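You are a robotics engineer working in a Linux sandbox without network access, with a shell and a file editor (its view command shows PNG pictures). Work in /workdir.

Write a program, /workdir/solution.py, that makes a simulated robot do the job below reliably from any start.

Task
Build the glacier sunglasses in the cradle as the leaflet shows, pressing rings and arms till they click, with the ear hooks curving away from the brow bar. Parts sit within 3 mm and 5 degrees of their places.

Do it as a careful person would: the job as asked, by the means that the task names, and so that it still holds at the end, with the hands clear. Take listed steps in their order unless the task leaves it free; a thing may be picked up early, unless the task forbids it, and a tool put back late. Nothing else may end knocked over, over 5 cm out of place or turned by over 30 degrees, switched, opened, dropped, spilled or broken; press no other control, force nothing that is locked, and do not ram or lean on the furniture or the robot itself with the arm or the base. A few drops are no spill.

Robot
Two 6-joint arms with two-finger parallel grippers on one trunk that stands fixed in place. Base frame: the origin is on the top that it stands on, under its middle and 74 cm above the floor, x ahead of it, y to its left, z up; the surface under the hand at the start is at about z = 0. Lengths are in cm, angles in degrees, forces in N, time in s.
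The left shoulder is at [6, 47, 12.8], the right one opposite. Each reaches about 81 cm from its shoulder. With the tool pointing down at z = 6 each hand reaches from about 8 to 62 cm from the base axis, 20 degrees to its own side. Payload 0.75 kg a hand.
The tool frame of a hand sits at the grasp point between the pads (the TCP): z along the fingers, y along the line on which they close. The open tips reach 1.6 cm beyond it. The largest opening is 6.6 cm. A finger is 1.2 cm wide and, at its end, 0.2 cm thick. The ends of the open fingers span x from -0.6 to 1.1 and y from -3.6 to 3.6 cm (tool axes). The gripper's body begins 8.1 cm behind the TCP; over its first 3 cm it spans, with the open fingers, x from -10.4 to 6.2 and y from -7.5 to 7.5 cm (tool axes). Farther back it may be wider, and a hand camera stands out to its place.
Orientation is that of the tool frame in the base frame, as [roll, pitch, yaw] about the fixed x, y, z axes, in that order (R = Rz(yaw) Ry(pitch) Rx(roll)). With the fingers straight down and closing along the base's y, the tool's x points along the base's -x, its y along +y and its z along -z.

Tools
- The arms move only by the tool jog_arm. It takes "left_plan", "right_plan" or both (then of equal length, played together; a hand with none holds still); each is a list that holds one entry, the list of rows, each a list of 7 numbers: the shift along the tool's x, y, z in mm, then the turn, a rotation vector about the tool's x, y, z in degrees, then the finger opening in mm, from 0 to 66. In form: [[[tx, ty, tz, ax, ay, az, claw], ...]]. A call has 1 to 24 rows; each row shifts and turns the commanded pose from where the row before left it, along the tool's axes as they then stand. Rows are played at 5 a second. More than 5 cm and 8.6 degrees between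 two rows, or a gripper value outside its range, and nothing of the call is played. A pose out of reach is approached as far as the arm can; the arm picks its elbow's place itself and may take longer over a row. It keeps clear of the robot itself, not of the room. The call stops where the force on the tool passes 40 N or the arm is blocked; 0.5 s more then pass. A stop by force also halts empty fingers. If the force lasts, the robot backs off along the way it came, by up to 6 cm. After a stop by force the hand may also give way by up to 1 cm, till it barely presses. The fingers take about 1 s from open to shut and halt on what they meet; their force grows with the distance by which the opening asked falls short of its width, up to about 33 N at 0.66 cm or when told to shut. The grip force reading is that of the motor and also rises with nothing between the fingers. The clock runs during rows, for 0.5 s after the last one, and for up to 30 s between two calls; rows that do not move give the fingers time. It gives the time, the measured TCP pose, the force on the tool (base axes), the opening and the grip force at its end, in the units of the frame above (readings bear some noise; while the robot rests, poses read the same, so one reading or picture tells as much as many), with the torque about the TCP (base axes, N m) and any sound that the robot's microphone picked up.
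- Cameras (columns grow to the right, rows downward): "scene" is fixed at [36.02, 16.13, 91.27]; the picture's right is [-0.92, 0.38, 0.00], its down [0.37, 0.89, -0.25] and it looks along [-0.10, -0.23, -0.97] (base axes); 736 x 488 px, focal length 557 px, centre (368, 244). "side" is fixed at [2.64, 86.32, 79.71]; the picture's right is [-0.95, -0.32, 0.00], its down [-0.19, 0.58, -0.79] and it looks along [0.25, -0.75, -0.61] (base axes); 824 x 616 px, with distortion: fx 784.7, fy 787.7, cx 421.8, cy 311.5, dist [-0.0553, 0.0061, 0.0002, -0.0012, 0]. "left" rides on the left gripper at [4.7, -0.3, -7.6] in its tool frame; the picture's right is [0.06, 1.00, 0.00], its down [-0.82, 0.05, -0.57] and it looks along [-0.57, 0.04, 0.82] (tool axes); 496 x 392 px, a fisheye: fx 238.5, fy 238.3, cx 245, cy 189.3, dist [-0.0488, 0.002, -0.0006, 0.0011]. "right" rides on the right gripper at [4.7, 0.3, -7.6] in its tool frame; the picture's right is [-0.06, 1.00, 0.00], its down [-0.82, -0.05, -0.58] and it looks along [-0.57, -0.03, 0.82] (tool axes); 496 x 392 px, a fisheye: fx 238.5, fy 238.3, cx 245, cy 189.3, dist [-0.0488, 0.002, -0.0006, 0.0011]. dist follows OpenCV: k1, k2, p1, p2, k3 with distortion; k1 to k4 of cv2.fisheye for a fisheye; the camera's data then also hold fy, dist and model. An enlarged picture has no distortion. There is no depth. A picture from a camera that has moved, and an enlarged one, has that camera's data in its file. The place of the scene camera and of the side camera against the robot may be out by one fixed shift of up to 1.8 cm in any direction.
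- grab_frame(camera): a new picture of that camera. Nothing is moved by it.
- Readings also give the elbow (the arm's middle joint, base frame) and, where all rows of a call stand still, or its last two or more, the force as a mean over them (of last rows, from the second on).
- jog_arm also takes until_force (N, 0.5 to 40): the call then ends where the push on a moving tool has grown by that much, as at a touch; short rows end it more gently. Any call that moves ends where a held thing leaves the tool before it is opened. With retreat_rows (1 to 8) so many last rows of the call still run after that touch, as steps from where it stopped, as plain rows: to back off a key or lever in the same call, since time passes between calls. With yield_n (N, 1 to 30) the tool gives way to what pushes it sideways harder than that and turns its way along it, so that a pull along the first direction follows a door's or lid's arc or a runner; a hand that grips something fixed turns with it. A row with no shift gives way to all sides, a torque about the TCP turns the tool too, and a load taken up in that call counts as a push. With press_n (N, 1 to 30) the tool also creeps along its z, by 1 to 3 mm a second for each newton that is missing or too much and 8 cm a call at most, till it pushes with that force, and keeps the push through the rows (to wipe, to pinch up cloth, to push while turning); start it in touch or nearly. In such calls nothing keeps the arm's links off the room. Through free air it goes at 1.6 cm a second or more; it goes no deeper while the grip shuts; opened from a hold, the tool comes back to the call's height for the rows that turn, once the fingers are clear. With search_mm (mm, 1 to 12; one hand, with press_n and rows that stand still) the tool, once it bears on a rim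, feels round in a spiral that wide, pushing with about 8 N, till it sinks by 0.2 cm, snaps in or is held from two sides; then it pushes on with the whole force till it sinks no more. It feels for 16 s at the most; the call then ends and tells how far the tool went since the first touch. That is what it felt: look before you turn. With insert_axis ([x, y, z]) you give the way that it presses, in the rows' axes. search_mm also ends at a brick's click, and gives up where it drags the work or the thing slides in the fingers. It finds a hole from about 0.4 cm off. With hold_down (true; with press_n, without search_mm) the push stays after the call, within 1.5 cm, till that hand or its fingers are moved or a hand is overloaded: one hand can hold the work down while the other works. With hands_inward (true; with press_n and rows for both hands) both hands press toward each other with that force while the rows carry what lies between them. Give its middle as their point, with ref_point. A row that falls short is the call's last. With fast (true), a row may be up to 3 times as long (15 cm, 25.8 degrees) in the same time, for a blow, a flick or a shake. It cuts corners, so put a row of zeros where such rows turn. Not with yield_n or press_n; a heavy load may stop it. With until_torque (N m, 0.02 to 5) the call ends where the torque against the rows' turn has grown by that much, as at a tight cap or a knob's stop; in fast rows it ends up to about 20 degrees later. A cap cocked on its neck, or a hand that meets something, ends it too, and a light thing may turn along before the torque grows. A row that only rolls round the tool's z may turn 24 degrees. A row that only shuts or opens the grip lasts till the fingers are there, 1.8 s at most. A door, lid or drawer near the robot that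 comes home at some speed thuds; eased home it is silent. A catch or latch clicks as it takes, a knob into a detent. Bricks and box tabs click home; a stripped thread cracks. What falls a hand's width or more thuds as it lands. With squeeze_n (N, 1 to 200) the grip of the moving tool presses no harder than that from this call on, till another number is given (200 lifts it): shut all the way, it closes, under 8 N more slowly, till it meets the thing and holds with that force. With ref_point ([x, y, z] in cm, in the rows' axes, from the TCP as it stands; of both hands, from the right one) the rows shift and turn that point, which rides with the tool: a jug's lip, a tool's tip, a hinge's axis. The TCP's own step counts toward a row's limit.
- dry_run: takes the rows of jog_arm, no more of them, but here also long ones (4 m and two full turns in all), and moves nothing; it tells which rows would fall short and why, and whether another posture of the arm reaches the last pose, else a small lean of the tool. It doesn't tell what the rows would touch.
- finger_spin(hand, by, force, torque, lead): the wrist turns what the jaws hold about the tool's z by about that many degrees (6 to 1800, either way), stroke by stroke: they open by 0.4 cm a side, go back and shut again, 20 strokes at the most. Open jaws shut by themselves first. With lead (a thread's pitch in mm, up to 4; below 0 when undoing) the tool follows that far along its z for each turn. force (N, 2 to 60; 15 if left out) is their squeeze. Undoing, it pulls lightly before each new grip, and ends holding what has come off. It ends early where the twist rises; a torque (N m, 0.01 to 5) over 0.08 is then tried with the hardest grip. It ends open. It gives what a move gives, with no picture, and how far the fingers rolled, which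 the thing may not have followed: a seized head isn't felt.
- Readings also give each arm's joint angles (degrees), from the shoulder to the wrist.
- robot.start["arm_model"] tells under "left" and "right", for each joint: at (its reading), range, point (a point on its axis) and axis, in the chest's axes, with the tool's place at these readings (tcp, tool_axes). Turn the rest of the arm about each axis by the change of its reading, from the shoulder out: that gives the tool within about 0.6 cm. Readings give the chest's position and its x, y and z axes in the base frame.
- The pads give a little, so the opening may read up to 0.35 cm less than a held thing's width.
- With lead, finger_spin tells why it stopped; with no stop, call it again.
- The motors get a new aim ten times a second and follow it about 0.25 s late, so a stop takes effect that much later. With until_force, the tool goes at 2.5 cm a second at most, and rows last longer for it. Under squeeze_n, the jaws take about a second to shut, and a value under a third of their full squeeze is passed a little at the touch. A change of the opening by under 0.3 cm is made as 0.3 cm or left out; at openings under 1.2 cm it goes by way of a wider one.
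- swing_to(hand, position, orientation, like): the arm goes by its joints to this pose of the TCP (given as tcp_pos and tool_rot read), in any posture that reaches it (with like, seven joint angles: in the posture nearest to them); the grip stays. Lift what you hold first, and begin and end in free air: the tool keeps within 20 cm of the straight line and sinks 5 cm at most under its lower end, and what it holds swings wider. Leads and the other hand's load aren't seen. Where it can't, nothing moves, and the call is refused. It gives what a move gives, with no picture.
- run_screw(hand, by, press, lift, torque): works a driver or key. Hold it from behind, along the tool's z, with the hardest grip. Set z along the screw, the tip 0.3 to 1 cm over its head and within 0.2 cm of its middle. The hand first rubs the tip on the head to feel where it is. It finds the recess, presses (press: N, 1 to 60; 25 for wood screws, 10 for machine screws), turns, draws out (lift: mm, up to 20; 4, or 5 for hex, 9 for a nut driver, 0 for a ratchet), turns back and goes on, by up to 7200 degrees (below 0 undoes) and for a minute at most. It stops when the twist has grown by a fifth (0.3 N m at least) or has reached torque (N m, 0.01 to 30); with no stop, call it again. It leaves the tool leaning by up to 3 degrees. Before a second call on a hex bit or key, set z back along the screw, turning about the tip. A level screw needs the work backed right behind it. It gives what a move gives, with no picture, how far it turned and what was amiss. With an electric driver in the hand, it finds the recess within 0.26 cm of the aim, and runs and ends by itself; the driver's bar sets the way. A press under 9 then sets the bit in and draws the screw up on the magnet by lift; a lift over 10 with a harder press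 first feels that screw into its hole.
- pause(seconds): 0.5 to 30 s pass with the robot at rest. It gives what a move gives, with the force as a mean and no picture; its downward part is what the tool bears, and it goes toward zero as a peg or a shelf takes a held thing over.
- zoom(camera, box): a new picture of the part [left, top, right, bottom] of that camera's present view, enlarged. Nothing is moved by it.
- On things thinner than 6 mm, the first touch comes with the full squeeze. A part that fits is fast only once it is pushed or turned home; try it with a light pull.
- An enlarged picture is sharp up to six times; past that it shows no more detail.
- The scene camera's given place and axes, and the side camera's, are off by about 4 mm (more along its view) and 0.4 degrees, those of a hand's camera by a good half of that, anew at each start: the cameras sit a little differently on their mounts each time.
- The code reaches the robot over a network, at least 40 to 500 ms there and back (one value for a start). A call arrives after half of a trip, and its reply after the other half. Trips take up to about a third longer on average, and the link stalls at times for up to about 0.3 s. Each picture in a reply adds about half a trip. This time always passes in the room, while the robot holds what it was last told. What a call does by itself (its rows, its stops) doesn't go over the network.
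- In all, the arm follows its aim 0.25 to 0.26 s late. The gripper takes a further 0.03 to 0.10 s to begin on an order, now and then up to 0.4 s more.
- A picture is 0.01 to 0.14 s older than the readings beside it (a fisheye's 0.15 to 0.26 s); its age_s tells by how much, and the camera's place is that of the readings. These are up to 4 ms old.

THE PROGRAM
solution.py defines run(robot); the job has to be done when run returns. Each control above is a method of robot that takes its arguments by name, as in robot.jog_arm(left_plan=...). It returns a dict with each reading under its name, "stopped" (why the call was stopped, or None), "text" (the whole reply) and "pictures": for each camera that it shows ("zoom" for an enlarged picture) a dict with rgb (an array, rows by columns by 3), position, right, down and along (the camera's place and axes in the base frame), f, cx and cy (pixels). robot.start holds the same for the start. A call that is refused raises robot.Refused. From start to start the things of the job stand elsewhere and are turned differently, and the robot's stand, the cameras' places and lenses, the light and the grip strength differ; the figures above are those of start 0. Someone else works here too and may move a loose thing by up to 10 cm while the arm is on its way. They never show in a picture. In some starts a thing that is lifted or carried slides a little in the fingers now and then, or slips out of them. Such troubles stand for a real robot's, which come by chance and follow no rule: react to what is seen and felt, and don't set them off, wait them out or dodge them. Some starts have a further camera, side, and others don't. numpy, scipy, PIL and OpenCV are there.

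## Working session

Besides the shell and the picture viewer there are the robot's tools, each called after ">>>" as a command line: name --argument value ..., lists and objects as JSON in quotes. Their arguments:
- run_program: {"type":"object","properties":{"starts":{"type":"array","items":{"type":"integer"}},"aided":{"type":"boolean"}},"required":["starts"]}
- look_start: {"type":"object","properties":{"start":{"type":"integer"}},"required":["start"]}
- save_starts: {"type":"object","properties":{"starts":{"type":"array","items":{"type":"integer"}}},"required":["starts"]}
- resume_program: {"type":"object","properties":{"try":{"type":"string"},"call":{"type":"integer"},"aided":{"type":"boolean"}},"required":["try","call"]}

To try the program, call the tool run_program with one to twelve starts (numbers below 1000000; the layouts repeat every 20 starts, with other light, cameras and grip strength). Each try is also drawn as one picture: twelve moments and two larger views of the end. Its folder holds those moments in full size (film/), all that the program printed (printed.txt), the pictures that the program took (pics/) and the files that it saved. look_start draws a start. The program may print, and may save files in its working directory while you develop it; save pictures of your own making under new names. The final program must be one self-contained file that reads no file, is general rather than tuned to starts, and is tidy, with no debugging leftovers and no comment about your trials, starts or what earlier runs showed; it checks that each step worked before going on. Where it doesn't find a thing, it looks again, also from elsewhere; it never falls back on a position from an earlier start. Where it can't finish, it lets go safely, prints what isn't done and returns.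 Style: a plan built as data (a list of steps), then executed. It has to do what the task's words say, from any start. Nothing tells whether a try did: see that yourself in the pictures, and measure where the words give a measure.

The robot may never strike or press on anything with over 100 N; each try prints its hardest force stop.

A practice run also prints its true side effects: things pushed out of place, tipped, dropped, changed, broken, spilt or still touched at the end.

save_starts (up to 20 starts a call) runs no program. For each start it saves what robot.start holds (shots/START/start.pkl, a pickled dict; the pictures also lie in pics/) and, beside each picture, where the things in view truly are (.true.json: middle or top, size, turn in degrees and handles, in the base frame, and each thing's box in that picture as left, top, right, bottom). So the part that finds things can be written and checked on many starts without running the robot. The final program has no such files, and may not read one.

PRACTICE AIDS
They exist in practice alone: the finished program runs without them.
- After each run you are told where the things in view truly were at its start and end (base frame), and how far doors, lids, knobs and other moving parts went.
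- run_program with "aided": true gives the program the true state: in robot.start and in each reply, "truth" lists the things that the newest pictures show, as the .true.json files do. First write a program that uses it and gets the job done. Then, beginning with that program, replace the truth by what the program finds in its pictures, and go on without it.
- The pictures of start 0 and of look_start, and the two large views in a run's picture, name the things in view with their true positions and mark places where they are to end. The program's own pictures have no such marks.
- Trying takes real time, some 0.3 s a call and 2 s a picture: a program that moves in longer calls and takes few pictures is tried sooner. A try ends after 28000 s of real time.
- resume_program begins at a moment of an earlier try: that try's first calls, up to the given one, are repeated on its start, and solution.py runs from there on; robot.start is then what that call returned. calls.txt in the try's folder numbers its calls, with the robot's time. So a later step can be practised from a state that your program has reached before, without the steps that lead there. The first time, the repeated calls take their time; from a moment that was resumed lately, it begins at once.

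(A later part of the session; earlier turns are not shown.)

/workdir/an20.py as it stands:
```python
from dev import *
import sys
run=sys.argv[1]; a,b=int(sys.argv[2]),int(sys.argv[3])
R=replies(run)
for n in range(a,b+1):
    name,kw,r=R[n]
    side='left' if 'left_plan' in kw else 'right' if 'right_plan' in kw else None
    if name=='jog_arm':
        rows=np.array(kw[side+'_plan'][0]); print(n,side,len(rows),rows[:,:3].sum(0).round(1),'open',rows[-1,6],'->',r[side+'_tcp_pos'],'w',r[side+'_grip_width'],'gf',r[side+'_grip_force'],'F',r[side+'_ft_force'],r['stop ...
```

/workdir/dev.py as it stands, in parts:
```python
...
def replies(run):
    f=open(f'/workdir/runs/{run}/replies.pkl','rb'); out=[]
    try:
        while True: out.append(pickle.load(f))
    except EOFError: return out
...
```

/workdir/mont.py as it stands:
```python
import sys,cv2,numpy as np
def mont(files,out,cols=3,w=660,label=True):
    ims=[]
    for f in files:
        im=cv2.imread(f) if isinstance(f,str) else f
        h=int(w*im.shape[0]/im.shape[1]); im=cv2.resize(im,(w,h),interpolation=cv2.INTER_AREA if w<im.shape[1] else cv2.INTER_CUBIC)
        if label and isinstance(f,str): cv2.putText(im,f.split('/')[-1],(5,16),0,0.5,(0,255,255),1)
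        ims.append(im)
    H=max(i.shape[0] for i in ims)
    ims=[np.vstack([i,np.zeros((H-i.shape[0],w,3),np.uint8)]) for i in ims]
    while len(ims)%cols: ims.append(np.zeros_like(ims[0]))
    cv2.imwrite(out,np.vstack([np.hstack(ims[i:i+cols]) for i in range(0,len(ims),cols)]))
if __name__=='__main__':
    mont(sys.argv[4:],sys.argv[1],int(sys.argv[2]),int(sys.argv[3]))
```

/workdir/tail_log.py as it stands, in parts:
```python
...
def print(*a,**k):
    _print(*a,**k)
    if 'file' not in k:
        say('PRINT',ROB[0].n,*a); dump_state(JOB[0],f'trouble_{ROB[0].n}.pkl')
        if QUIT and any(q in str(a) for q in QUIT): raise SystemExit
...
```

```bash
cd /workdir && for s in 60 62 63 64 65 66 67 68 69 70 71; do echo "== $s"; grep "OFFSET\|^true_up\|=gauge.* lens\|PRINT.*lens" runs/023_start$s/dev.txt | sed -e 's/ ERR.*//' -e 's/PRINT.*/P/' -e 's/true_up.*/T/' -e 's/ =gauge@[0-9]* lens//' -e 's/|[^]]*\] TRUE [^ ]* [^ ]*//' -e 's/yaw [^ ]* //' | tr '\n' ' '; echo; done; grep -H "slipped" runs/01[3-9]*/dev.txt runs/02[01]*/dev.txt | cut -c1-120
```

```text
== 60
OFFSET [-0.11  0.22  0.  ]  [-0.12 3.86 0.57  3.2 tilt 12 P T  [0.03 3.64 0.27  2.9 tilt 0 OFFSET [0.19 0.07 0.  ]  [0.01 -3.66 0.17  2.9 tilt 0 
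== 62
P  [-2.02 21.65 1.81  1.9 tilt 0 OFFSET [-0.23 -0.19  0.  ]  [-0.14 3.44 0.53  3.2 tilt 11 P T  [-0.05 3.65 0.27  2.9 tilt 0 P OFFSET [ 0.08 -0.39  0.  ]  [0.02 -3.89 0.52  3.2 tilt 14 P T  [0.05 -3.56 0.24  2.9 tilt 0 
== 63
OFFSET [-0.51 -0.2   0.  ] P  [0.18 3.39 0.48  3.2 tilt 12 P T  [0.02 3.66 0.22  2.9 tilt 0 OFFSET [0.18 0.52 0.  ]  [0.10 -3.31 0.53  3.2 tilt 14 P T  [-0.04 -3.63 0.20  2.9 tilt 0 
== 64
OFFSET [ 0.52 -0.19  0.  ]  [0.25 3.48 0.47  3.2 tilt 12 P T  [0.01 3.67 0.22  2.9 tilt 0 OFFSET [0.27 0.12 0.  ]  [0.26 -3.63 0.53  3.2 tilt 13 P T  [0.00 -3.53 0.39  2.9 tilt 0 
== 65
OFFSET [0.29 0.09 0.  ]  [0.21 3.68 0.52  3.2 tilt 11 P T  [0.14 3.74 0.48  3.2 tilt 9 P T  [0.14 3.74 0.47  3.2 tilt 9 P T  [-0.03 3.64 0.23  2.9 tilt 0 OFFSET [-0.21  0.21  0.  ]  [-0.22 -3.41 0.47  3.2 tilt 12 P T  [-0.03 -3.63 0.25  2.9 tilt 0 
== 66
OFFSET [ 0.22 -0.12  0.  ]  [0.22 3.58 0.49  3.2 tilt 10 P T  [-0.05 3.68 0.22  2.9 tilt 0 OFFSET [0.36 0.18 0.  ]  [0.18 -3.42 0.48  3.2 tilt 12 P T  [0.02 -3.67 0.27  2.9 tilt 0 
== 67
OFFSET [-0.26  0.15  0.  ]  [-0.14 3.74 0.50  3.2 tilt 9 P T  [0.02 3.63 0.40  2.9 tilt 0 OFFSET [-0.2  -0.02  0.  ]  [-0.22 -3.67 0.48  3.2 tilt 10 P T  [0.07 -3.64 0.24  2.9 tilt 0 
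== 68
OFFSET [-0.3   0.03  0.  ]  [-0.25 3.64 0.57  3.2 tilt 13 P T  [-0.01 3.58 0.22  2.9 tilt 0 OFFSET [-0.25 -0.49  0.  ]  [-0.24 -4.06 0.60  3.3 tilt 8 P T  [0.04 -3.67 0.25  2.9 tilt 0 
== 69
OFFSET [-0.35 -0.19  0.  ]  [-0.27 3.51 0.59  3.2 tilt 13 P T  [-0.19 3.53 0.52  3.2 tilt 9 P T  [-0.19 3.54 0.51  3.2 tilt 9 P T  [0.01 3.65 0.25  2.9 tilt 0 OFFSET [ 0.2  -0.23  0.  ] P  [0.01 -3.63 0.25  2.9 tilt 0 
== 70
OFFSET [-0.18  0.17  0.  ]  [-0.19 3.76 0.47  3.2 tilt 10 P T  [-0.01 3.58 0.23  2.9 tilt 0 OFFSET [-0.18  0.36  0.  ]  [-0.13 -3.35 0.51  3.2 tilt 13 P T  [-0.04 -3.33 0.51  3.2 tilt 12 P T  [-0.04 -3.36 0.51  3.2 tilt 11 P T  [-0.14 -3.41 0.52  3.2 tilt 11 P T  [-0.04 -3.36 0.50  3.2 tilt 11 P T  [0.09 -3.58 0.28  2.9 tilt 0 P 
== 71
OFFSET [-0.01  0.3   0.  ]  [-0.03 3.85 0.47  3.2 tilt 11 P T  [-0.05 3.58 0.23  2.9 tilt 0 OFFSET [ 0.02 -0.3   0.  ]  [-0.04 -3.85 0.48  3.2 tilt 12 P T  [-0.05 -3.61 0.24  2.9 tilt 0 
runs/014_start10/dev.txt:PRINT 130 frame: the frame slipped out of the left hand
runs/015_start11/dev.txt:PRINT 134 frame: the frame slipped out of the left hand
runs/018_start22/dev.txt:PRINT 494 right lens: the lens slipped out of the left hand
runs/018_start22/dev.txt:PRINT 793 right lens: the lens slipped out of the left hand
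runs/019_start22/dev.txt:PRINT 230 left lens: the frame slipped out of the right hand
runs/019_start22/dev.txt:PRINT 232 left lens: the frame slipped out of the right hand
runs/019_start22/dev.txt:PRINT 966 left lens: the lens slipped out of the left hand
runs/020_start22/dev.txt:PRINT 240 left lens: the frame slipped out of the right hand
runs/020_start22/dev.txt:PRINT 242 left lens: the frame slipped out of the right hand
runs/020_start22/dev.txt:PRINT 244 left lens: the frame slipped out of the right hand
runs/020_start22/dev.txt:PRINT 246 left lens: the frame slipped out of the right hand
runs/020_start22/dev.txt:PRINT 248 left lens: the frame slipped out of the right hand
runs/020_start22/dev.txt:PRINT 250 left lens: the frame slipped out of the right hand
runs/021_start41/dev.txt:PRINT 267 left lens: the lens slipped out of the left hand
runs/021_start42/dev.txt:PRINT 254 left lens: the frame slipped out of the right hand
runs/021_start53/dev.txt:PRINT 243 left lens: the lens slipped out of the left hand
runs/021_start55/dev.txt:PRINT 195 left lens: the lens slipped out of the left hand
```

View /workdir/runs/023_start61/film.png

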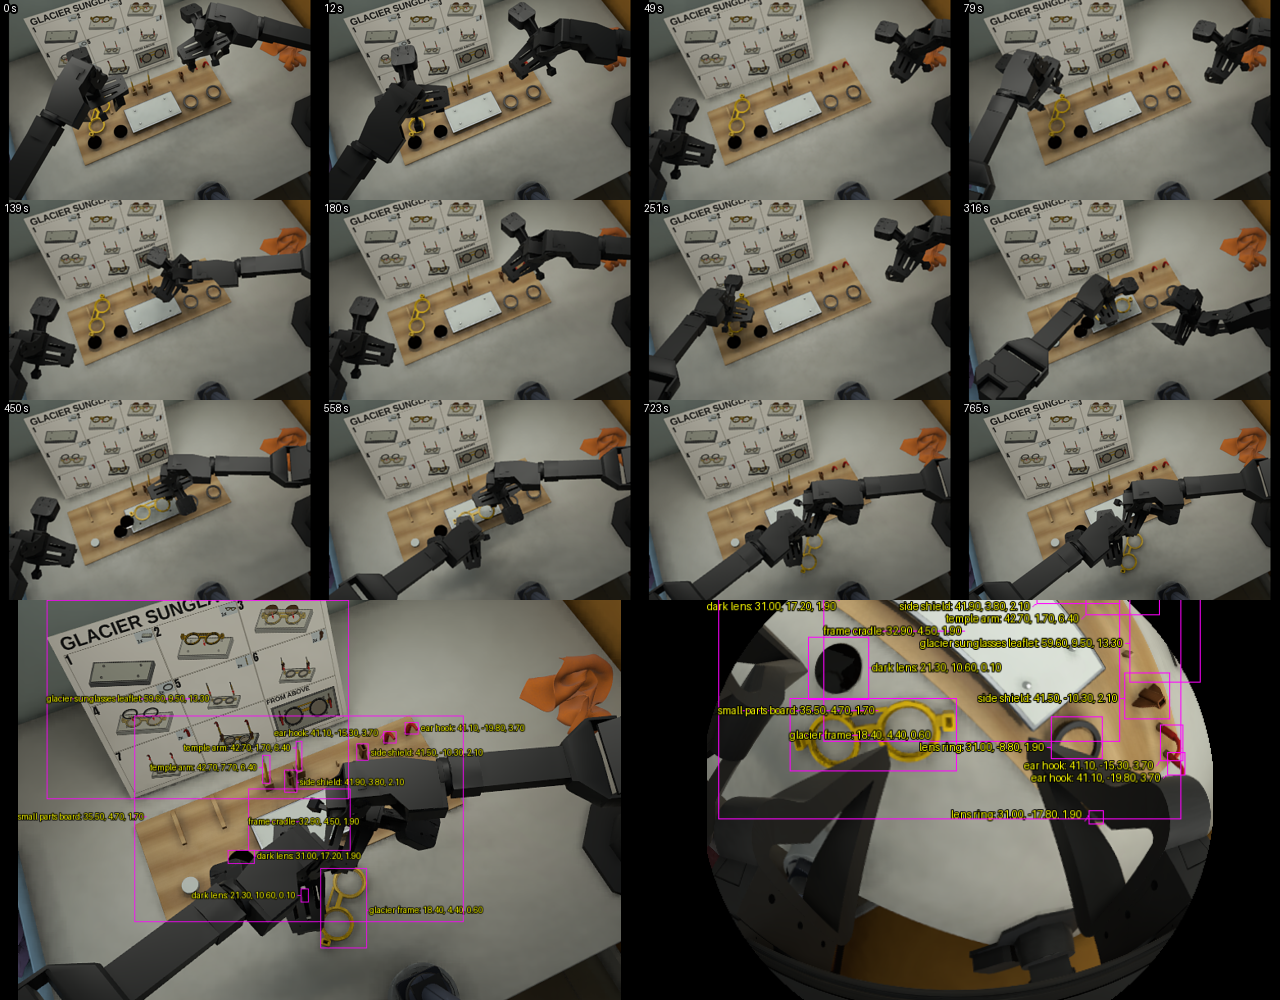

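```bash
cd /workdir && for s in 62 64 65 67 71; do echo "== $s"; grep -v "look@" runs/023_start$s/dev.txt | sed -n '/^DROP/,$p' | cut -c1-150 | grep -v "advance\|####\|refit" | head -$([ $s = 71 ] && echo 26 || ([ $s = 67 ] && echo 22 || echo 9)); done
```

```text
== 62
DROP c [-0.78 -7.66 6.12 | -2.4 0.4 0.4]
PRINT 927 left ring: the ring slipped out of the right hand
search@929 ring missed 0
examine@929 ring [-0.73 -7.55  4.15]
 =examine@943 False [-0.47 -9.15 2.06 | 20.4 -25.9 77.4] TRUE -0.3 -9.5 2.4 yaw -11 tilt 43 ERR -0.2 0.2 -0.1
examine@965 ring [-24.81 -37.02   1.68]
 =examine@982 False [-22.34 -40.10 0.85 | -21.4 -20.6 163.6] TRUE -1.9 -22.5 1.9 yaw 0 tilt 0 ERR -20.5 -17.7 -0.8
PRINT 990 left ring: a ring is not to be found
search@991 ring missed 0
== 64
DROP b [0.27 6.93 6.07 | 0.4 -0.6 -0.3]
PRINT 479 left arm: the arm slipped out of the left hand
search@493 arm missed 0
examine@493 arm [0.78 7.11 8.81]
 =examine@507 False [9.24 6.95 2.58 | 116.7 -3.3 -131.5] TRUE 6.7 6.9 2.5 yaw 0 tilt 107 ERR -3.2 -0.1 0.8
examine@514 arm [6.14 6.84 2.76]
 =examine@530 True [1.29 6.94 4.30 | 2.9 107.5 1.7] TRUE 6.7 6.9 2.5 yaw 0 tilt 107 ERR 0.1 0.0 0.1
 =first_leg@530 NONE
PRINT 530 left arm: no grasp brings the arm to its place
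== 65
DROP c [6.37 -4.06 5.06 | -1.4 0.1 1.5]
PRINT 660 right arm: the arm slipped out of the right hand
search@671 arm missed 0
examine@671 arm [ 6.31 -3.89  7.55]
 =examine@685 True [2.18 -7.03 0.82 | 60.2 77.4 71.4] TRUE 10.4 -5.8 0.8 yaw -88 tilt 90 ERR -2.5 -0.4 0.1
 =first_leg@685 NONE
PRINT 685 right arm: no grasp brings the arm to its place
search@686 arm missed 0
examine@686 arm [ 0.69 -6.93  8.85]
== 67
DROP b [0.97 -7.48 17.28 | -0.6 1.0 -0.6]
PRINT 742 right hook: the hook slipped out of the right hand
search@744 hook missed 0
examine@744 hook [-0.05 -7.08 14.88]
 =examine@758 False [0.83 -7.07 12.67 | 0.0 -0.1 0.2] TRUE -0.1 7.0 14.8 yaw 0 tilt 3 ERR 0.1 -14.1 0.1
examine@765 hook [ -2.34 -11.04   1.07]
 =examine@784 True [-4.78 -10.49 1.02 | 64.7 78.0 76.1] TRUE -2.4 -10.9 0.9 yaw -80 tilt 91 ERR -0.0 -0.1 0.1
 =first_leg@784 hook 27.2 right nipw0.9/126 meet nipw0.6/80
grip@784 hook [-4.78 -10.49 1.02 | 64.7 78.0 76.1]
 =behold@792 hook [-4.79 -10.50 1.04 | 65.0 77.3 76.8] TRUE -2.4 -10.9 0.9 yaw -80 tilt 91 ERR -0.1 -0.1 0.1
 =behold@800 hook [-4.83 -10.49 1.02 | 65.1 76.8 77.1] TRUE -2.4 -10.9 0.9 yaw -80 tilt 91 ERR -0.1 -0.1 0.1
PRINT 801 right hook: something holds the right hand up
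search@808 hook missed 0
examine@808 hook [ -2.51 -10.97   0.99]
 =examine@827 True [-4.79 -10.49 0.97 | 64.6 76.4 77.4] TRUE -2.5 -11.0 0.9 yaw -80 tilt 91 ERR 0.0 0.0 0.1
 =first_leg@827 hook 28.7 right nipw0.9/126 meet nipw0.6/80
grip@827 hook [-4.79 -10.49 0.97 | 64.6 76.4 77.4]
 =behold@832 hook [-4.80 -10.47 1.00 | 65.1 76.2 77.2] TRUE -2.5 -11.0 0.9 yaw -80 tilt 91 ERR 0.0 0.0 0.1
 =behold@838 hook [-4.83 -10.47 1.02 | 65.4 76.2 77.0] TRUE -2.5 -11.0 0.9 yaw -80 tilt 91 ERR -0.0 0.0 0.1
PRINT 841 right hook: something holds the right hand up
search@848 hook missed 0
examine@848 hook [ -2.51 -10.97   0.99]
== 71
DROP c [4.55 -5.07 5.40 | -2.0 -0.3 -0.2]
PRINT 551 right arm: the arm slipped out of the right hand
search@566 arm missed 0
examine@566 arm [ 4.4  -4.9   9.55]
 =examine@580 False [4.43 -5.05 3.81 | -1.5 -0.3 -0.1] TRUE 10.1 -7.7 0.8 yaw -4 tilt 90 ERR -5.7 2.8 8.8
examine@587 arm [10.13 -7.81  0.85]
 =examine@604 True [4.80 -10.07 0.82 | 55.8 86.1 85.5] TRUE 10.1 -7.7 0.8 yaw -4 tilt 90 ERR -0.0 -0.1 0.0
 =first_leg@604 arm 10.1 right nipw0.9/102 meet w0.4/40
grip@604 arm [4.80 -10.07 0.82 | 55.8 86.1 85.5]
 =behold@610 arm [4.84 -10.03 0.78 | 55.9 85.9 85.7] TRUE 10.1 -7.7 0.8 yaw -4 tilt 90 ERR 0.0 -0.1 0.0
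 =behold@616 arm [4.89 -10.03 0.72 | 55.5 86.0 85.6] TRUE 10.1 -7.7 0.8 yaw 34 tilt 90 ERR 0.1 -0.1 -0.0
PRINT 628 right arm: the fingers did not close on the arm as they should
search@637 arm missed 0
examine@637 arm [10.17 -7.75  0.76]
 =examine@652 True [4.73 -9.96 0.82 | 57.7 85.1 85.0] TRUE 10.3 -7.5 0.8 yaw 236 tilt 90 ERR -0.3 -0.3 0.0
 =first_leg@652 arm 9.6 right nipw0.9/90 meet w0.4/40
grip@652 arm [4.73 -9.96 0.82 | 57.7 85.1 85.0]
 =behold@657 arm [4.71 -9.94 0.75 | 57.6 84.8 84.8] TRUE 10.3 -7.5 0.8 yaw 236 tilt 90 ERR -0.3 -0.3 -0.0
 =behold@664 arm [4.68 -9.86 0.73 | 57.7 84.6 84.3] TRUE 10.3 -7.4 0.8 yaw 212 tilt 90 ERR -0.3 -0.4 -0.1
PRINT 672 right arm: the fingers did not close on the arm as they should
search@683 arm missed 0
examine@683 arm [10.05 -7.79  0.73]
 =examine@699 True [4.62 -9.65 0.85 | 60.1 83.1 85.6] TRUE 10.2 -7.4 0.8 yaw -87 tilt 90 ERR -0.2 -0.2 0.1
 =first_leg@699 arm 9.9 right nipw0.9/102 meet w0.4/40
grip@699 arm [4.62 -9.65 0.85 | 60.1 83.1 85.6]
 =behold@707 arm [4.62 -9.65 0.78 | 60.0 82.9 85.6] TRUE 10.2 -7.4 0.8 yaw -87 tilt 90 ERR -0.2 -0.2 0.0
```

```bash
cd /workdir && python an20.py 023_start71 617 630 | cut -c1-140; python an20.py 023_start71 665 674 | cut -c1-140; python an20.py 023_start67 793 802 | cut -c1-140; cat fv.py; python - <<'E'
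import glob,cv2,numpy as np,os
ims=[]
for run,n in (('023_start62',943),('023_start64',530),('023_start65',685),('023_start67',784),('023_start67',800),('023_start71',616)):
    f=sorted(g for g in glob.glob(f'runs/{run}/fits/*.jpg') if int(os.path.basename(g)[:4])<=n)[-1]
    ims.append(cv2.resize(cv2.imread(f),(450,450)))
cv2.imwrite('pics/m1.png',np.vstack([np.hstack(ims[:3]),np.hstack(ims[3:])]))
E
```

```text
617 right 15 [-1.1 -1.1 14.1] open 20.9 -> [39.19, -9.62, 2.38] w 2.09 gf 0.1 F [-5.4, -6.2, 4.9]  []
618 right 19 [-1.7  2.3 -1.3] open 20.9 -> [39.22, -9.43, 2.41] w 2.09 gf 0.1 F [-4.7, -5.7, 2.8]  []
619 right 19 [-0.5  0.5 -0.9] open 20.9 -> [39.16, -9.24, 2.82] w 2.14 gf 0.8 F [-5.2, -4.6, 8.5]  []
620 right 18 [ 0.2 -0.7  1.4] open 20.9 -> [39.15, -9.23, 2.66] w 2.12 gf 0.7 F [-4.7, -4.4, 7.7]  []
621 right 18 [-0.  -0.6  0.5] open 20.9 -> [39.3, -9.25, 2.74] w 2.14 gf 0.5 F [-3.0, -2.3, 10.0]  []
622 right 18 [ 1.2 -0.6  1.5] open 20.9 -> [39.23, -9.34, 2.37] w 2.09 gf 0.2 F [-3.9, -3.4, 5.7]  []
623 right 19 [-0.2  0.  -0.8] open 20.9 -> [39.24, -9.35, 2.36] w 2.09 gf 0.1 F [-2.6, -2.3, 4.8]  []
624 right 4 [0.6 0.  2.4] open 20.9 -> [39.25, -9.33, 2.35] w 2.07 gf 0.1 F [-2.8, -1.7, 9.5]  []
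625 right 3 [-0.9  0.  -4.1] open 20.9 -> [39.26, -9.32, 2.36] w 2.07 gf 0.0 F [-3.0, -4.3, 2.8]  []
626 right 2 [0. 0. 0.] open 0.0 -> [39.29, -9.49, 2.35] w 1.47 gf 4.5 F [-4.8, -7.2, 3.9]  []
628 right 2 [0. 0. 0.] open 20.9 -> [39.44, -9.54, 2.38] w 2.07 gf 0.0 F [0.1, -1.7, 2.2]  []
630 right 3 [-0.1  0.2 -7. ] open 20.9 -> [39.41, -9.57, 2.38] w 2.07 gf 0.5 F [1.9, 1.9, -2.5]  []
665 right 16 [-0.3 -0.3 11.7] open 20.9 -> [38.89, -9.25, 2.48] w 2.14 gf 0.1 F [-0.2, -0.4, 3.9]  []
666 right 4 [0.  0.1 2.5] open 20.9 -> [38.9, -9.24, 2.4] w 2.16 gf 0.5 F [-0.1, -0.2, 6.0]  []
667 right 4 [0.  0.1 2.5] open 20.9 -> [38.83, -9.23, 2.13] w 2.14 gf 0.2 F [-1.2, 0.3, 8.3]  []
668 right 4 [0.  0.1 2.5] open 20.9 -> [38.83, -9.23, 2.12] w 2.14 gf 0.1 F [-3.7, -3.5, 11.2]  []
669 right 4 [ 0.  -0.1 -5.5] open 20.9 -> [38.83, -9.22, 2.13] w 2.14 gf 0.0 F [-2.1, -2.0, 2.9]  []
670 right 2 [0. 0. 0.] open 0.0 -> [38.9, -9.35, 2.13] w 1.45 gf 7.7 F [-1.6, -1.1, 3.8]  []
672 right 2 [0. 0. 0.] open 20.9 -> [38.97, -9.5, 2.15] w 2.12 gf 0.1 F [-0.4, -2.2, 5.3]  []
674 right 3 [ 0.  -0.2 -7. ] open 20.9 -> [38.81, -9.58, 2.17] w 2.14 gf 0.1 F [-4.4, -4.9, -2.1]  []
793 right 16 [ 4.9  1.  13.7] open 39.8 -> [27.15, -11.8, 4.76] w 3.95 gf 0.0 F [-0.7, -0.8, 4.2]  []
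794 right 18 [-2.4 -0.6  0.5] open 39.8 -> [27.36, -11.86, 4.89] w 3.95 gf 0.0 F [-1.6, -0.6, 3.8]  []
795 right 2 [0. 0. 0.] open 20.6 -> [27.42, -11.76, 4.83] w 2.05 gf 0.0 F [0.4, 2.7, 2.5]  []
796 right 16 [0.  0.2 9.4] open 20.6 -> [27.81, -12.09, 3.91] w 2.05 gf 0.0 F [-3.5, -6.8, 3.4]  []
797 right 19 [-2.8  3.5  0. ] open 20.6 -> [27.97, -11.7, 3.84] w 2.05 gf 0.1 F [-4.6, -7.9, 2.0]  []
801 right 16 [-2.1 -0.2 11.2] open 20.6 -> [28.56, -11.13, 3.9] w 1.95 gf 0.1 F [-8.8, -9.2, 14.5]  []
import sys,glob
from mont import mont
run=sys.argv[1]; cols=int(sys.argv[2]); w=int(sys.argv[3]); fs=[]
for a in sys.argv[4:]:
    n,_,k=a.partition('_'); fs+=sorted(glob.glob(f'runs/{run}/fits/{int(n):04d}_{k or "*"}.jpg'))
mont(fs,'pics/m1.png',cols,w)
```

View /workdir/pics/m1.png

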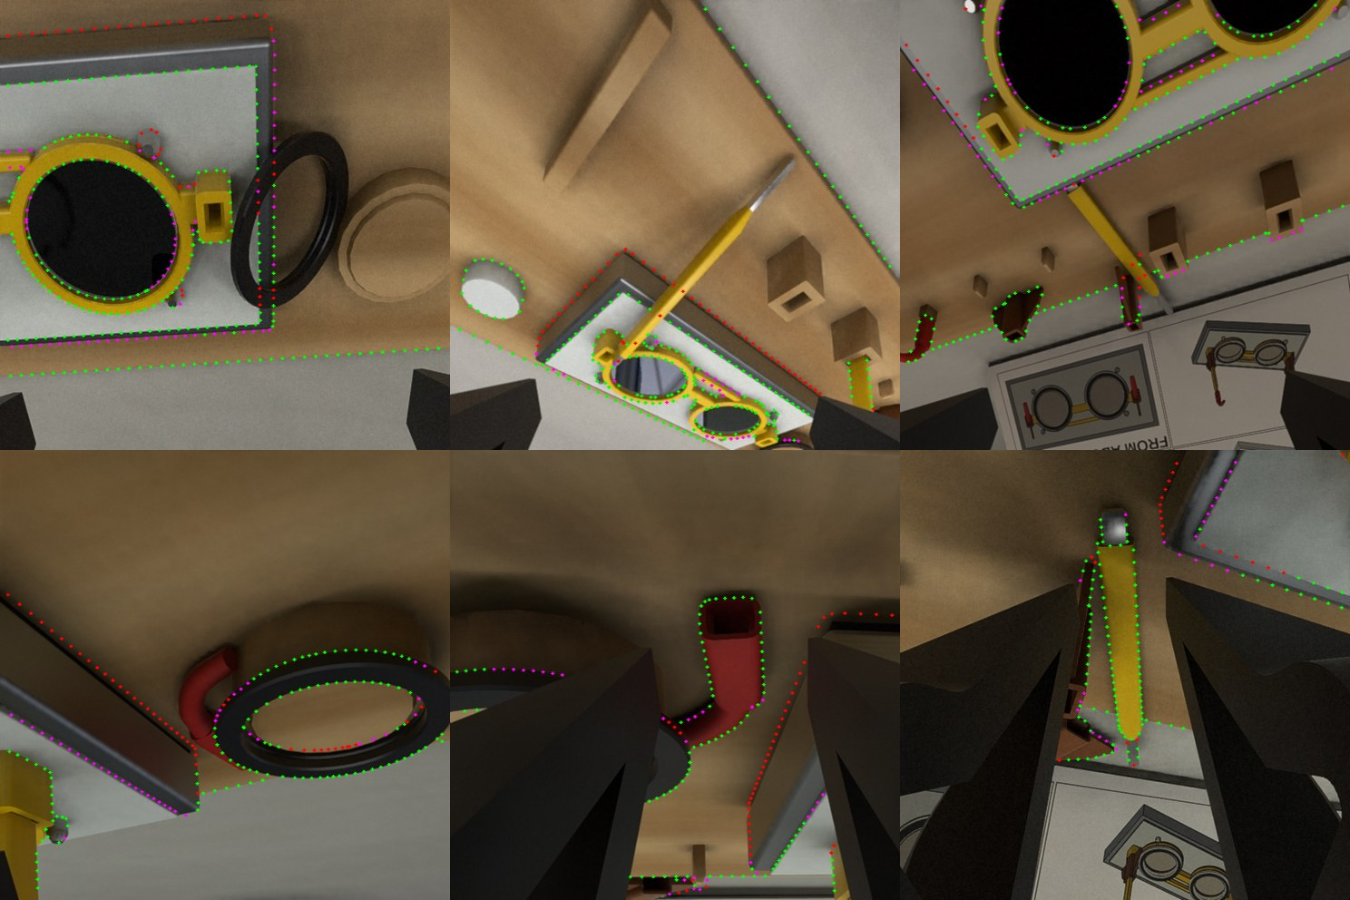

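```bash
cd /workdir && grep -v "look@" runs/023_start62/dev.txt | sed -n '/^DROP/,$p' | cut -c1-150 | grep "^examine\|refit\|PRINT" | cut -c1-70 | sed -n '1,12p;38,60p'; python - <<'E'
from dev import *
R=replies('023_start62')
for n,(r) in enumerate(R[1:],1):
    if r[2].get('stopped') and n>1000:
        for k in (n-2,n-1,n):
            x=R[k][2]
            if 'right_elbow' in x: print(k,x['right_tcp_pos'],x['right_tool_rot'],x['right_elbow'],x['right_joint angles'],x['right_ft_force'])
E
grep -v "look@" runs/023_start70/dev.txt | sed -n '/#### right lens/,/DONE right/p' | grep "advance.* -1.0\|true_up\|gauge" | cut -c1-120; grep -v "look@" runs/023_start69/dev.txt | sed -n '/#### left lens/,/DONE left/p' | grep "advance.* -1.0\|true_up\|gauge" | cut -c1-120
```

```text
PRINT 927 left ring: the ring slipped out of the right hand
examine@929 ring [-0.73 -7.55  4.15]
    refit ring [0.26 -1.50 -1.90 | 22.0 -27.9 76.7] 45 0.31 2.3s TRUE 
examine@965 ring [-24.81 -37.02   1.68]
    refit ring [0.00 0.00 0.00 | 0.0 0.0 0.0] 0 0.00 2.3s TRUE -1.9 -2
PRINT 990 left ring: a ring is not to be found
examine@991 ring [-22.41 -40.15   1.08]
    refit ring [0.00 0.00 0.00 | 0.0 0.0 0.0] 0 0.00 2.3s TRUE -1.9 -2
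examine@1029 ring [-25.33 -38.09   0.89]
    refit ring [0.00 0.00 0.00 | 0.0 0.0 0.0] 0 0.00 2.4s TRUE -1.9 -2
PRINT 1054 left ring: a ring is not to be found
examine@1055 ring [-23.   -40.37   2.27]
    refit ring [0.00 0.00 0.00 | 0.0 0.0 0.0] 0 0.00 1.9s TRUE -1.9 -2
examine@1419 ring [-24.86 -37.72   1.23]
    refit ring [0.00 0.00 0.00 | 0.0 0.0 0.0] 0 0.00 2.2s TRUE -1.9 -2
PRINT 1444 left ring: a ring is not to be found
examine@1445 ring [-22.43 -40.72   1.72]
    refit ring [0.00 0.00 0.00 | 0.0 0.0 0.0] 0 0.00 2.3s TRUE -1.9 -2
examine@1486 ring [-24.71 -35.82   2.54]
PRINT 1497 left ring: the right hand was stopped: stopped in row 17 (r
PRINT 1500 Not done: left ring, right ring.
1497 [9.99, -38.86, 13.92] [-175.2, 6.9, -56.2] [-8.21, -65.7, 32.5] [52.9, -61.2, 0.0, 148.9, 4.9, 85.5, -70.8] [-1.6, -4.0, -3.7]
 =advance@330 -1.0 0.22 True F5 w5.71 c0
 =advance@361 -1.0 0.09 True F3 w4.45 c0
 =gauge@375 lens [-0.13 -3.35 0.51 | 10.8 5.4 4.6] TRUE -0.1 -3.2 3.2 yaw -1 tilt 13 ERR -0.1 -0.1 0.0
true_up@393 lens
 =advance@415 -1.0 0.68 False F10 w5.98 c0
 =gauge@434 lens [-0.04 -3.33 0.51 | 13.3 -3.5 98.9] TRUE -0.1 -3.4 3.2 yaw -1 tilt 12 ERR 0.0 0.1 0.1
true_up@451 lens
 =advance@470 -1.0 0.77 False F8 w6.00 c0
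 =gauge@488 lens [-0.04 -3.36 0.51 | 12.9 -3.1 99.1] TRUE -0.1 -3.4 3.2 yaw -2 tilt 11 ERR 0.0 0.0 0.1
true_up@506 lens
 =advance@527 -1.0 0.69 False F12 w5.98 c0
 =gauge@545 lens [-0.14 -3.41 0.52 | 12.5 -7.9 99.3] TRUE -0.1 -3.4 3.2 yaw -2 tilt 11 ERR -0.1 -0.1 0.1
true_up@563 lens
 =advance@582 -1.0 0.74 False F8 w5.97 c0
 =gauge@600 lens [-0.04 -3.36 0.50 | 12.9 -3.4 99.2] TRUE -0.1 -3.4 3.2 yaw -2 tilt 11 ERR 0.0 -0.0 0.1
true_up@618 lens
 =advance@639 -1.0 0.72 False F9 w5.95 c0
 =gauge@657 lens [0.09 -3.58 0.28 | 4.8 3.6 101.9] TRUE 0.0 -3.6 2.9 yaw 0 tilt 0 ERR 0.1 -0.1 0.1
 =advance@695 -1.0 0.29 True F4 w1.94 c0
 =advance@743 -1.0 1.57 False F9 w0.32 c0
 =gauge@758 arm [0.80 7.06 0.44 | 0.3 0.0 0.0] TRUE 0.8 6.9 8.8 yaw 1 tilt 0 ERR 0.1 0.1 0.0
 =advance@777 -1.0 0.15 True F4 w1.79 c1
 =advance@822 -1.0 1.52 False F11 w0.32 c1
 =gauge@838 arm [0.79 -7.06 0.43 | 0.0 0.1 0.0] TRUE 0.8 -7.2 8.8 yaw 0 tilt 0 ERR 0.0 0.0 0.0
 =advance@198 -1.0 0.17 True F4 w5.70 c0
 =advance@246 -1.0 0.18 True F3 w4.44 c0
 =gauge@259 lens [-0.27 3.51 0.59 | -8.0 12.8 1.2] TRUE -0.2 3.4 3.2 yaw 1 tilt 13 ERR -0.0 0.0 0.1
true_up@277 lens
 =advance@292 -1.0 0.70 False F10 w6.03 c0
 =gauge@309 lens [-0.19 3.53 0.52 | -6.0 9.3 0.3] TRUE -0.2 3.6 3.2 yaw 2 tilt 9 ERR -0.0 -0.0 0.1
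true_up@327 lens
 =advance@347 -1.0 0.57 False F10 w6.00 c0
 =gauge@364 lens [-0.19 3.54 0.51 | -6.2 9.0 0.1] TRUE -0.2 3.6 3.2 yaw 2 tilt 9 ERR -0.0 0.0 0.1
true_up@382 lens
 =advance@403 -1.0 0.79 False F10 w6.06 c0
 =gauge@420 lens [0.01 3.65 0.25 | -2.5 1.5 -40.1] TRUE 0.0 3.7 2.9 yaw 2 tilt 0 ERR -0.0 0.1 0.1
```

```bash
cd /workdir && for ab in "70 413 418" "70 468 473" "70 525 530" "70 637 642" "69 345 350" "69 401 406"; do set -- $ab; echo "== $ab"; python an20.py 023_start$1 $2 $3 | cut -c1-125; done
```

```text
== 70 413 418
413 right 15 [-0.8  0.4 15.3] open 60.0 -> [33.01, -4.47, 5.71] w 5.98 gf 0.1 F [0.8, 1.8, 3.7]  []
414 right 18 [-0.5  0.4  1.8] open 60.0 -> [32.99, -4.52, 5.56] w 5.98 gf 0.0 F [-0.1, 0.7, 5.1]  []
415 right 4 [0.  0.  2.5] open 60.0 -> [33.0, -4.5, 5.55] w 5.98 gf 0.3 F [-2.0, -1.5, 10.5]  []
416 right 4 [ 0.  0. -5.] open 60.0 -> [33.01, -4.51, 5.55] w 5.98 gf 0.0 F [1.5, 1.4, 4.6]  []
417 right 2 [0. 0. 0.] open 51.0612450739951 -> [33.18, -4.78, 5.55] w 5.14 gf 0.7 F [-4.1, -6.5, 2.6]  []
418 right 2 [0. 0. 0.] open 56.4 -> [33.14, -4.74, 5.55] w 5.63 gf 0.1 F [4.1, 6.5, 1.6]  []
== 70 468 473
469 right 16 [-0.4 -0.2 12.3] open 60.0 -> [33.03, -4.67, 5.65] w 6.0 gf 0.1 F [1.0, 0.9, 3.7]  []
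470 right 4 [0.  0.  2.5] open 60.0 -> [33.03, -4.69, 5.53] w 6.0 gf 0.2 F [-1.9, -2.2, 7.7]  []
471 right 2 [ 0.   0.  -2.8] open 60.0 -> [33.04, -4.68, 5.54] w 6.0 gf 0.4 F [-5.5, -9.0, 2.1]  []
472 right 2 [0. 0. 0.] open 51.86369645395331 -> [33.16, -4.78, 5.55] w 5.17 gf 0.2 F [-0.3, -1.0, 5.1]  []
473 right 2 [0. 0. 0.] open 56.7 -> [33.11, -4.73, 5.55] w 5.66 gf 0.0 F [0.8, 2.5, 1.1]  []
== 70 525 530
525 right 18 [ 0.4 -0.7  1.4] open 60.0 -> [33.4, -4.57, 5.56] w 5.98 gf 0.1 F [1.4, 2.1, 10.0]  []
526 right 18 [-0.6  0.2  0.2] open 60.0 -> [33.45, -4.54, 5.57] w 5.97 gf 0.2 F [0.5, 2.0, 8.6]  []
527 right 4 [0.  0.  2.5] open 60.0 -> [33.46, -4.53, 5.58] w 5.98 gf 1.0 F [2.2, 2.8, 12.2]  []
528 right 5 [-0.1  0.1 -6.3] open 60.0 -> [33.43, -4.6, 5.56] w 5.95 gf 0.1 F [-5.3, -6.7, 0.5]  []
529 right 2 [0. 0. 0.] open 52.17097588402166 -> [33.39, -4.67, 5.57] w 5.36 gf 0.0 F [-6.6, -9.0, -0.4]  []
530 right 2 [0. 0. 0.] open 58.6 -> [33.41, -4.64, 5.57] w 5.86 gf 0.1 F [4.4, 6.0, 2.1]  []
== 70 637 642
637 right 4 [0.  0.  2.5] open 60.0 -> [33.16, -4.74, 5.31] w 5.95 gf 0.0 F [0.7, 1.4, 4.1]  []
638 right 4 [0.  0.  2.5] open 60.0 -> [33.17, -4.72, 5.17] w 5.95 gf 0.0 F [0.5, 1.1, 7.5]  []
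639 right 4 [0.  0.  2.5] open 60.0 -> [33.2, -4.68, 5.17] w 5.95 gf 0.0 F [-0.8, -2.2, 9.0]  []
640 right 3 [ 0.1  0.  -3.8] open 60.0 -> [33.21, -4.67, 5.17] w 5.95 gf 0.2 F [-3.1, -3.9, 4.9]  []
641 right 2 [0. 0. 0.] open 52.21134552524028 -> [33.2, -4.74, 5.02] w 5.38 gf 0.0 F [-2.9, -4.3, 1.3]  []
642 right 2 [0. 0. 0.] open 58.8 -> [33.2, -4.74, 5.01] w 5.87 gf 0.1 F [2.2, 2.7, 0.3]  []
== 69 345 350
345 left 15 [-0.7  0.6 15.5] open 60.0 -> [33.91, 8.41, 5.39] w 6.0 gf 0.1 F [1.5, -1.3, 3.2]  []
346 left 4 [0.  0.  2.5] open 60.0 -> [33.95, 8.38, 5.25] w 6.0 gf 0.5 F [0.3, -1.7, 5.8]  []
347 left 4 [0.  0.  2.5] open 60.0 -> [33.97, 8.35, 5.23] w 6.0 gf 0.2 F [1.3, -1.7, 10.2]  []
348 left 4 [ 0.  -0.1 -4.8] open 60.0 -> [33.96, 8.36, 5.23] w 6.0 gf 0.0 F [-2.2, 4.1, 1.5]  []
349 left 2 [0. 0. 0.] open 52.43906465741442 -> [33.92, 8.44, 5.21] w 5.13 gf 0.1 F [0.8, -0.7, 3.4]  []
350 left 2 [0. 0. 0.] open 56.3 -> [34.02, 8.46, 5.18] w 5.64 gf 0.1 F [2.7, -4.2, 3.4]  []
== 69 401 406
401 left 4 [0.  0.  2.5] open 60.0 -> [33.96, 8.42, 5.31] w 6.06 gf 0.0 F [0.1, -1.1, 4.3]  []
402 left 4 [0.  0.  2.5] open 60.0 -> [33.97, 8.4, 5.09] w 6.06 gf 0.0 F [0.3, 0.0, 5.3]  []
403 left 4 [0.  0.  2.5] open 60.0 -> [33.98, 8.38, 5.07] w 6.06 gf 0.1 F [-0.1, 0.2, 10.0]  []
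404 left 4 [ 0.  -0.1 -4.6] open 60.0 -> [33.98, 8.37, 5.07] w 6.06 gf 0.1 F [1.1, -0.6, 3.5]  []
405 left 2 [0. 0. 0.] open 52.46359199939267 -> [33.92, 8.38, 5.05] w 5.25 gf 0.1 F [2.7, -1.1, 2.2]  []
406 left 2 [0. 0. 0.] open 57.5 -> [33.87, 8.43, 4.99] w 5.73 gf 0.1 F [3.0, -3.7, 3.4]  []
```

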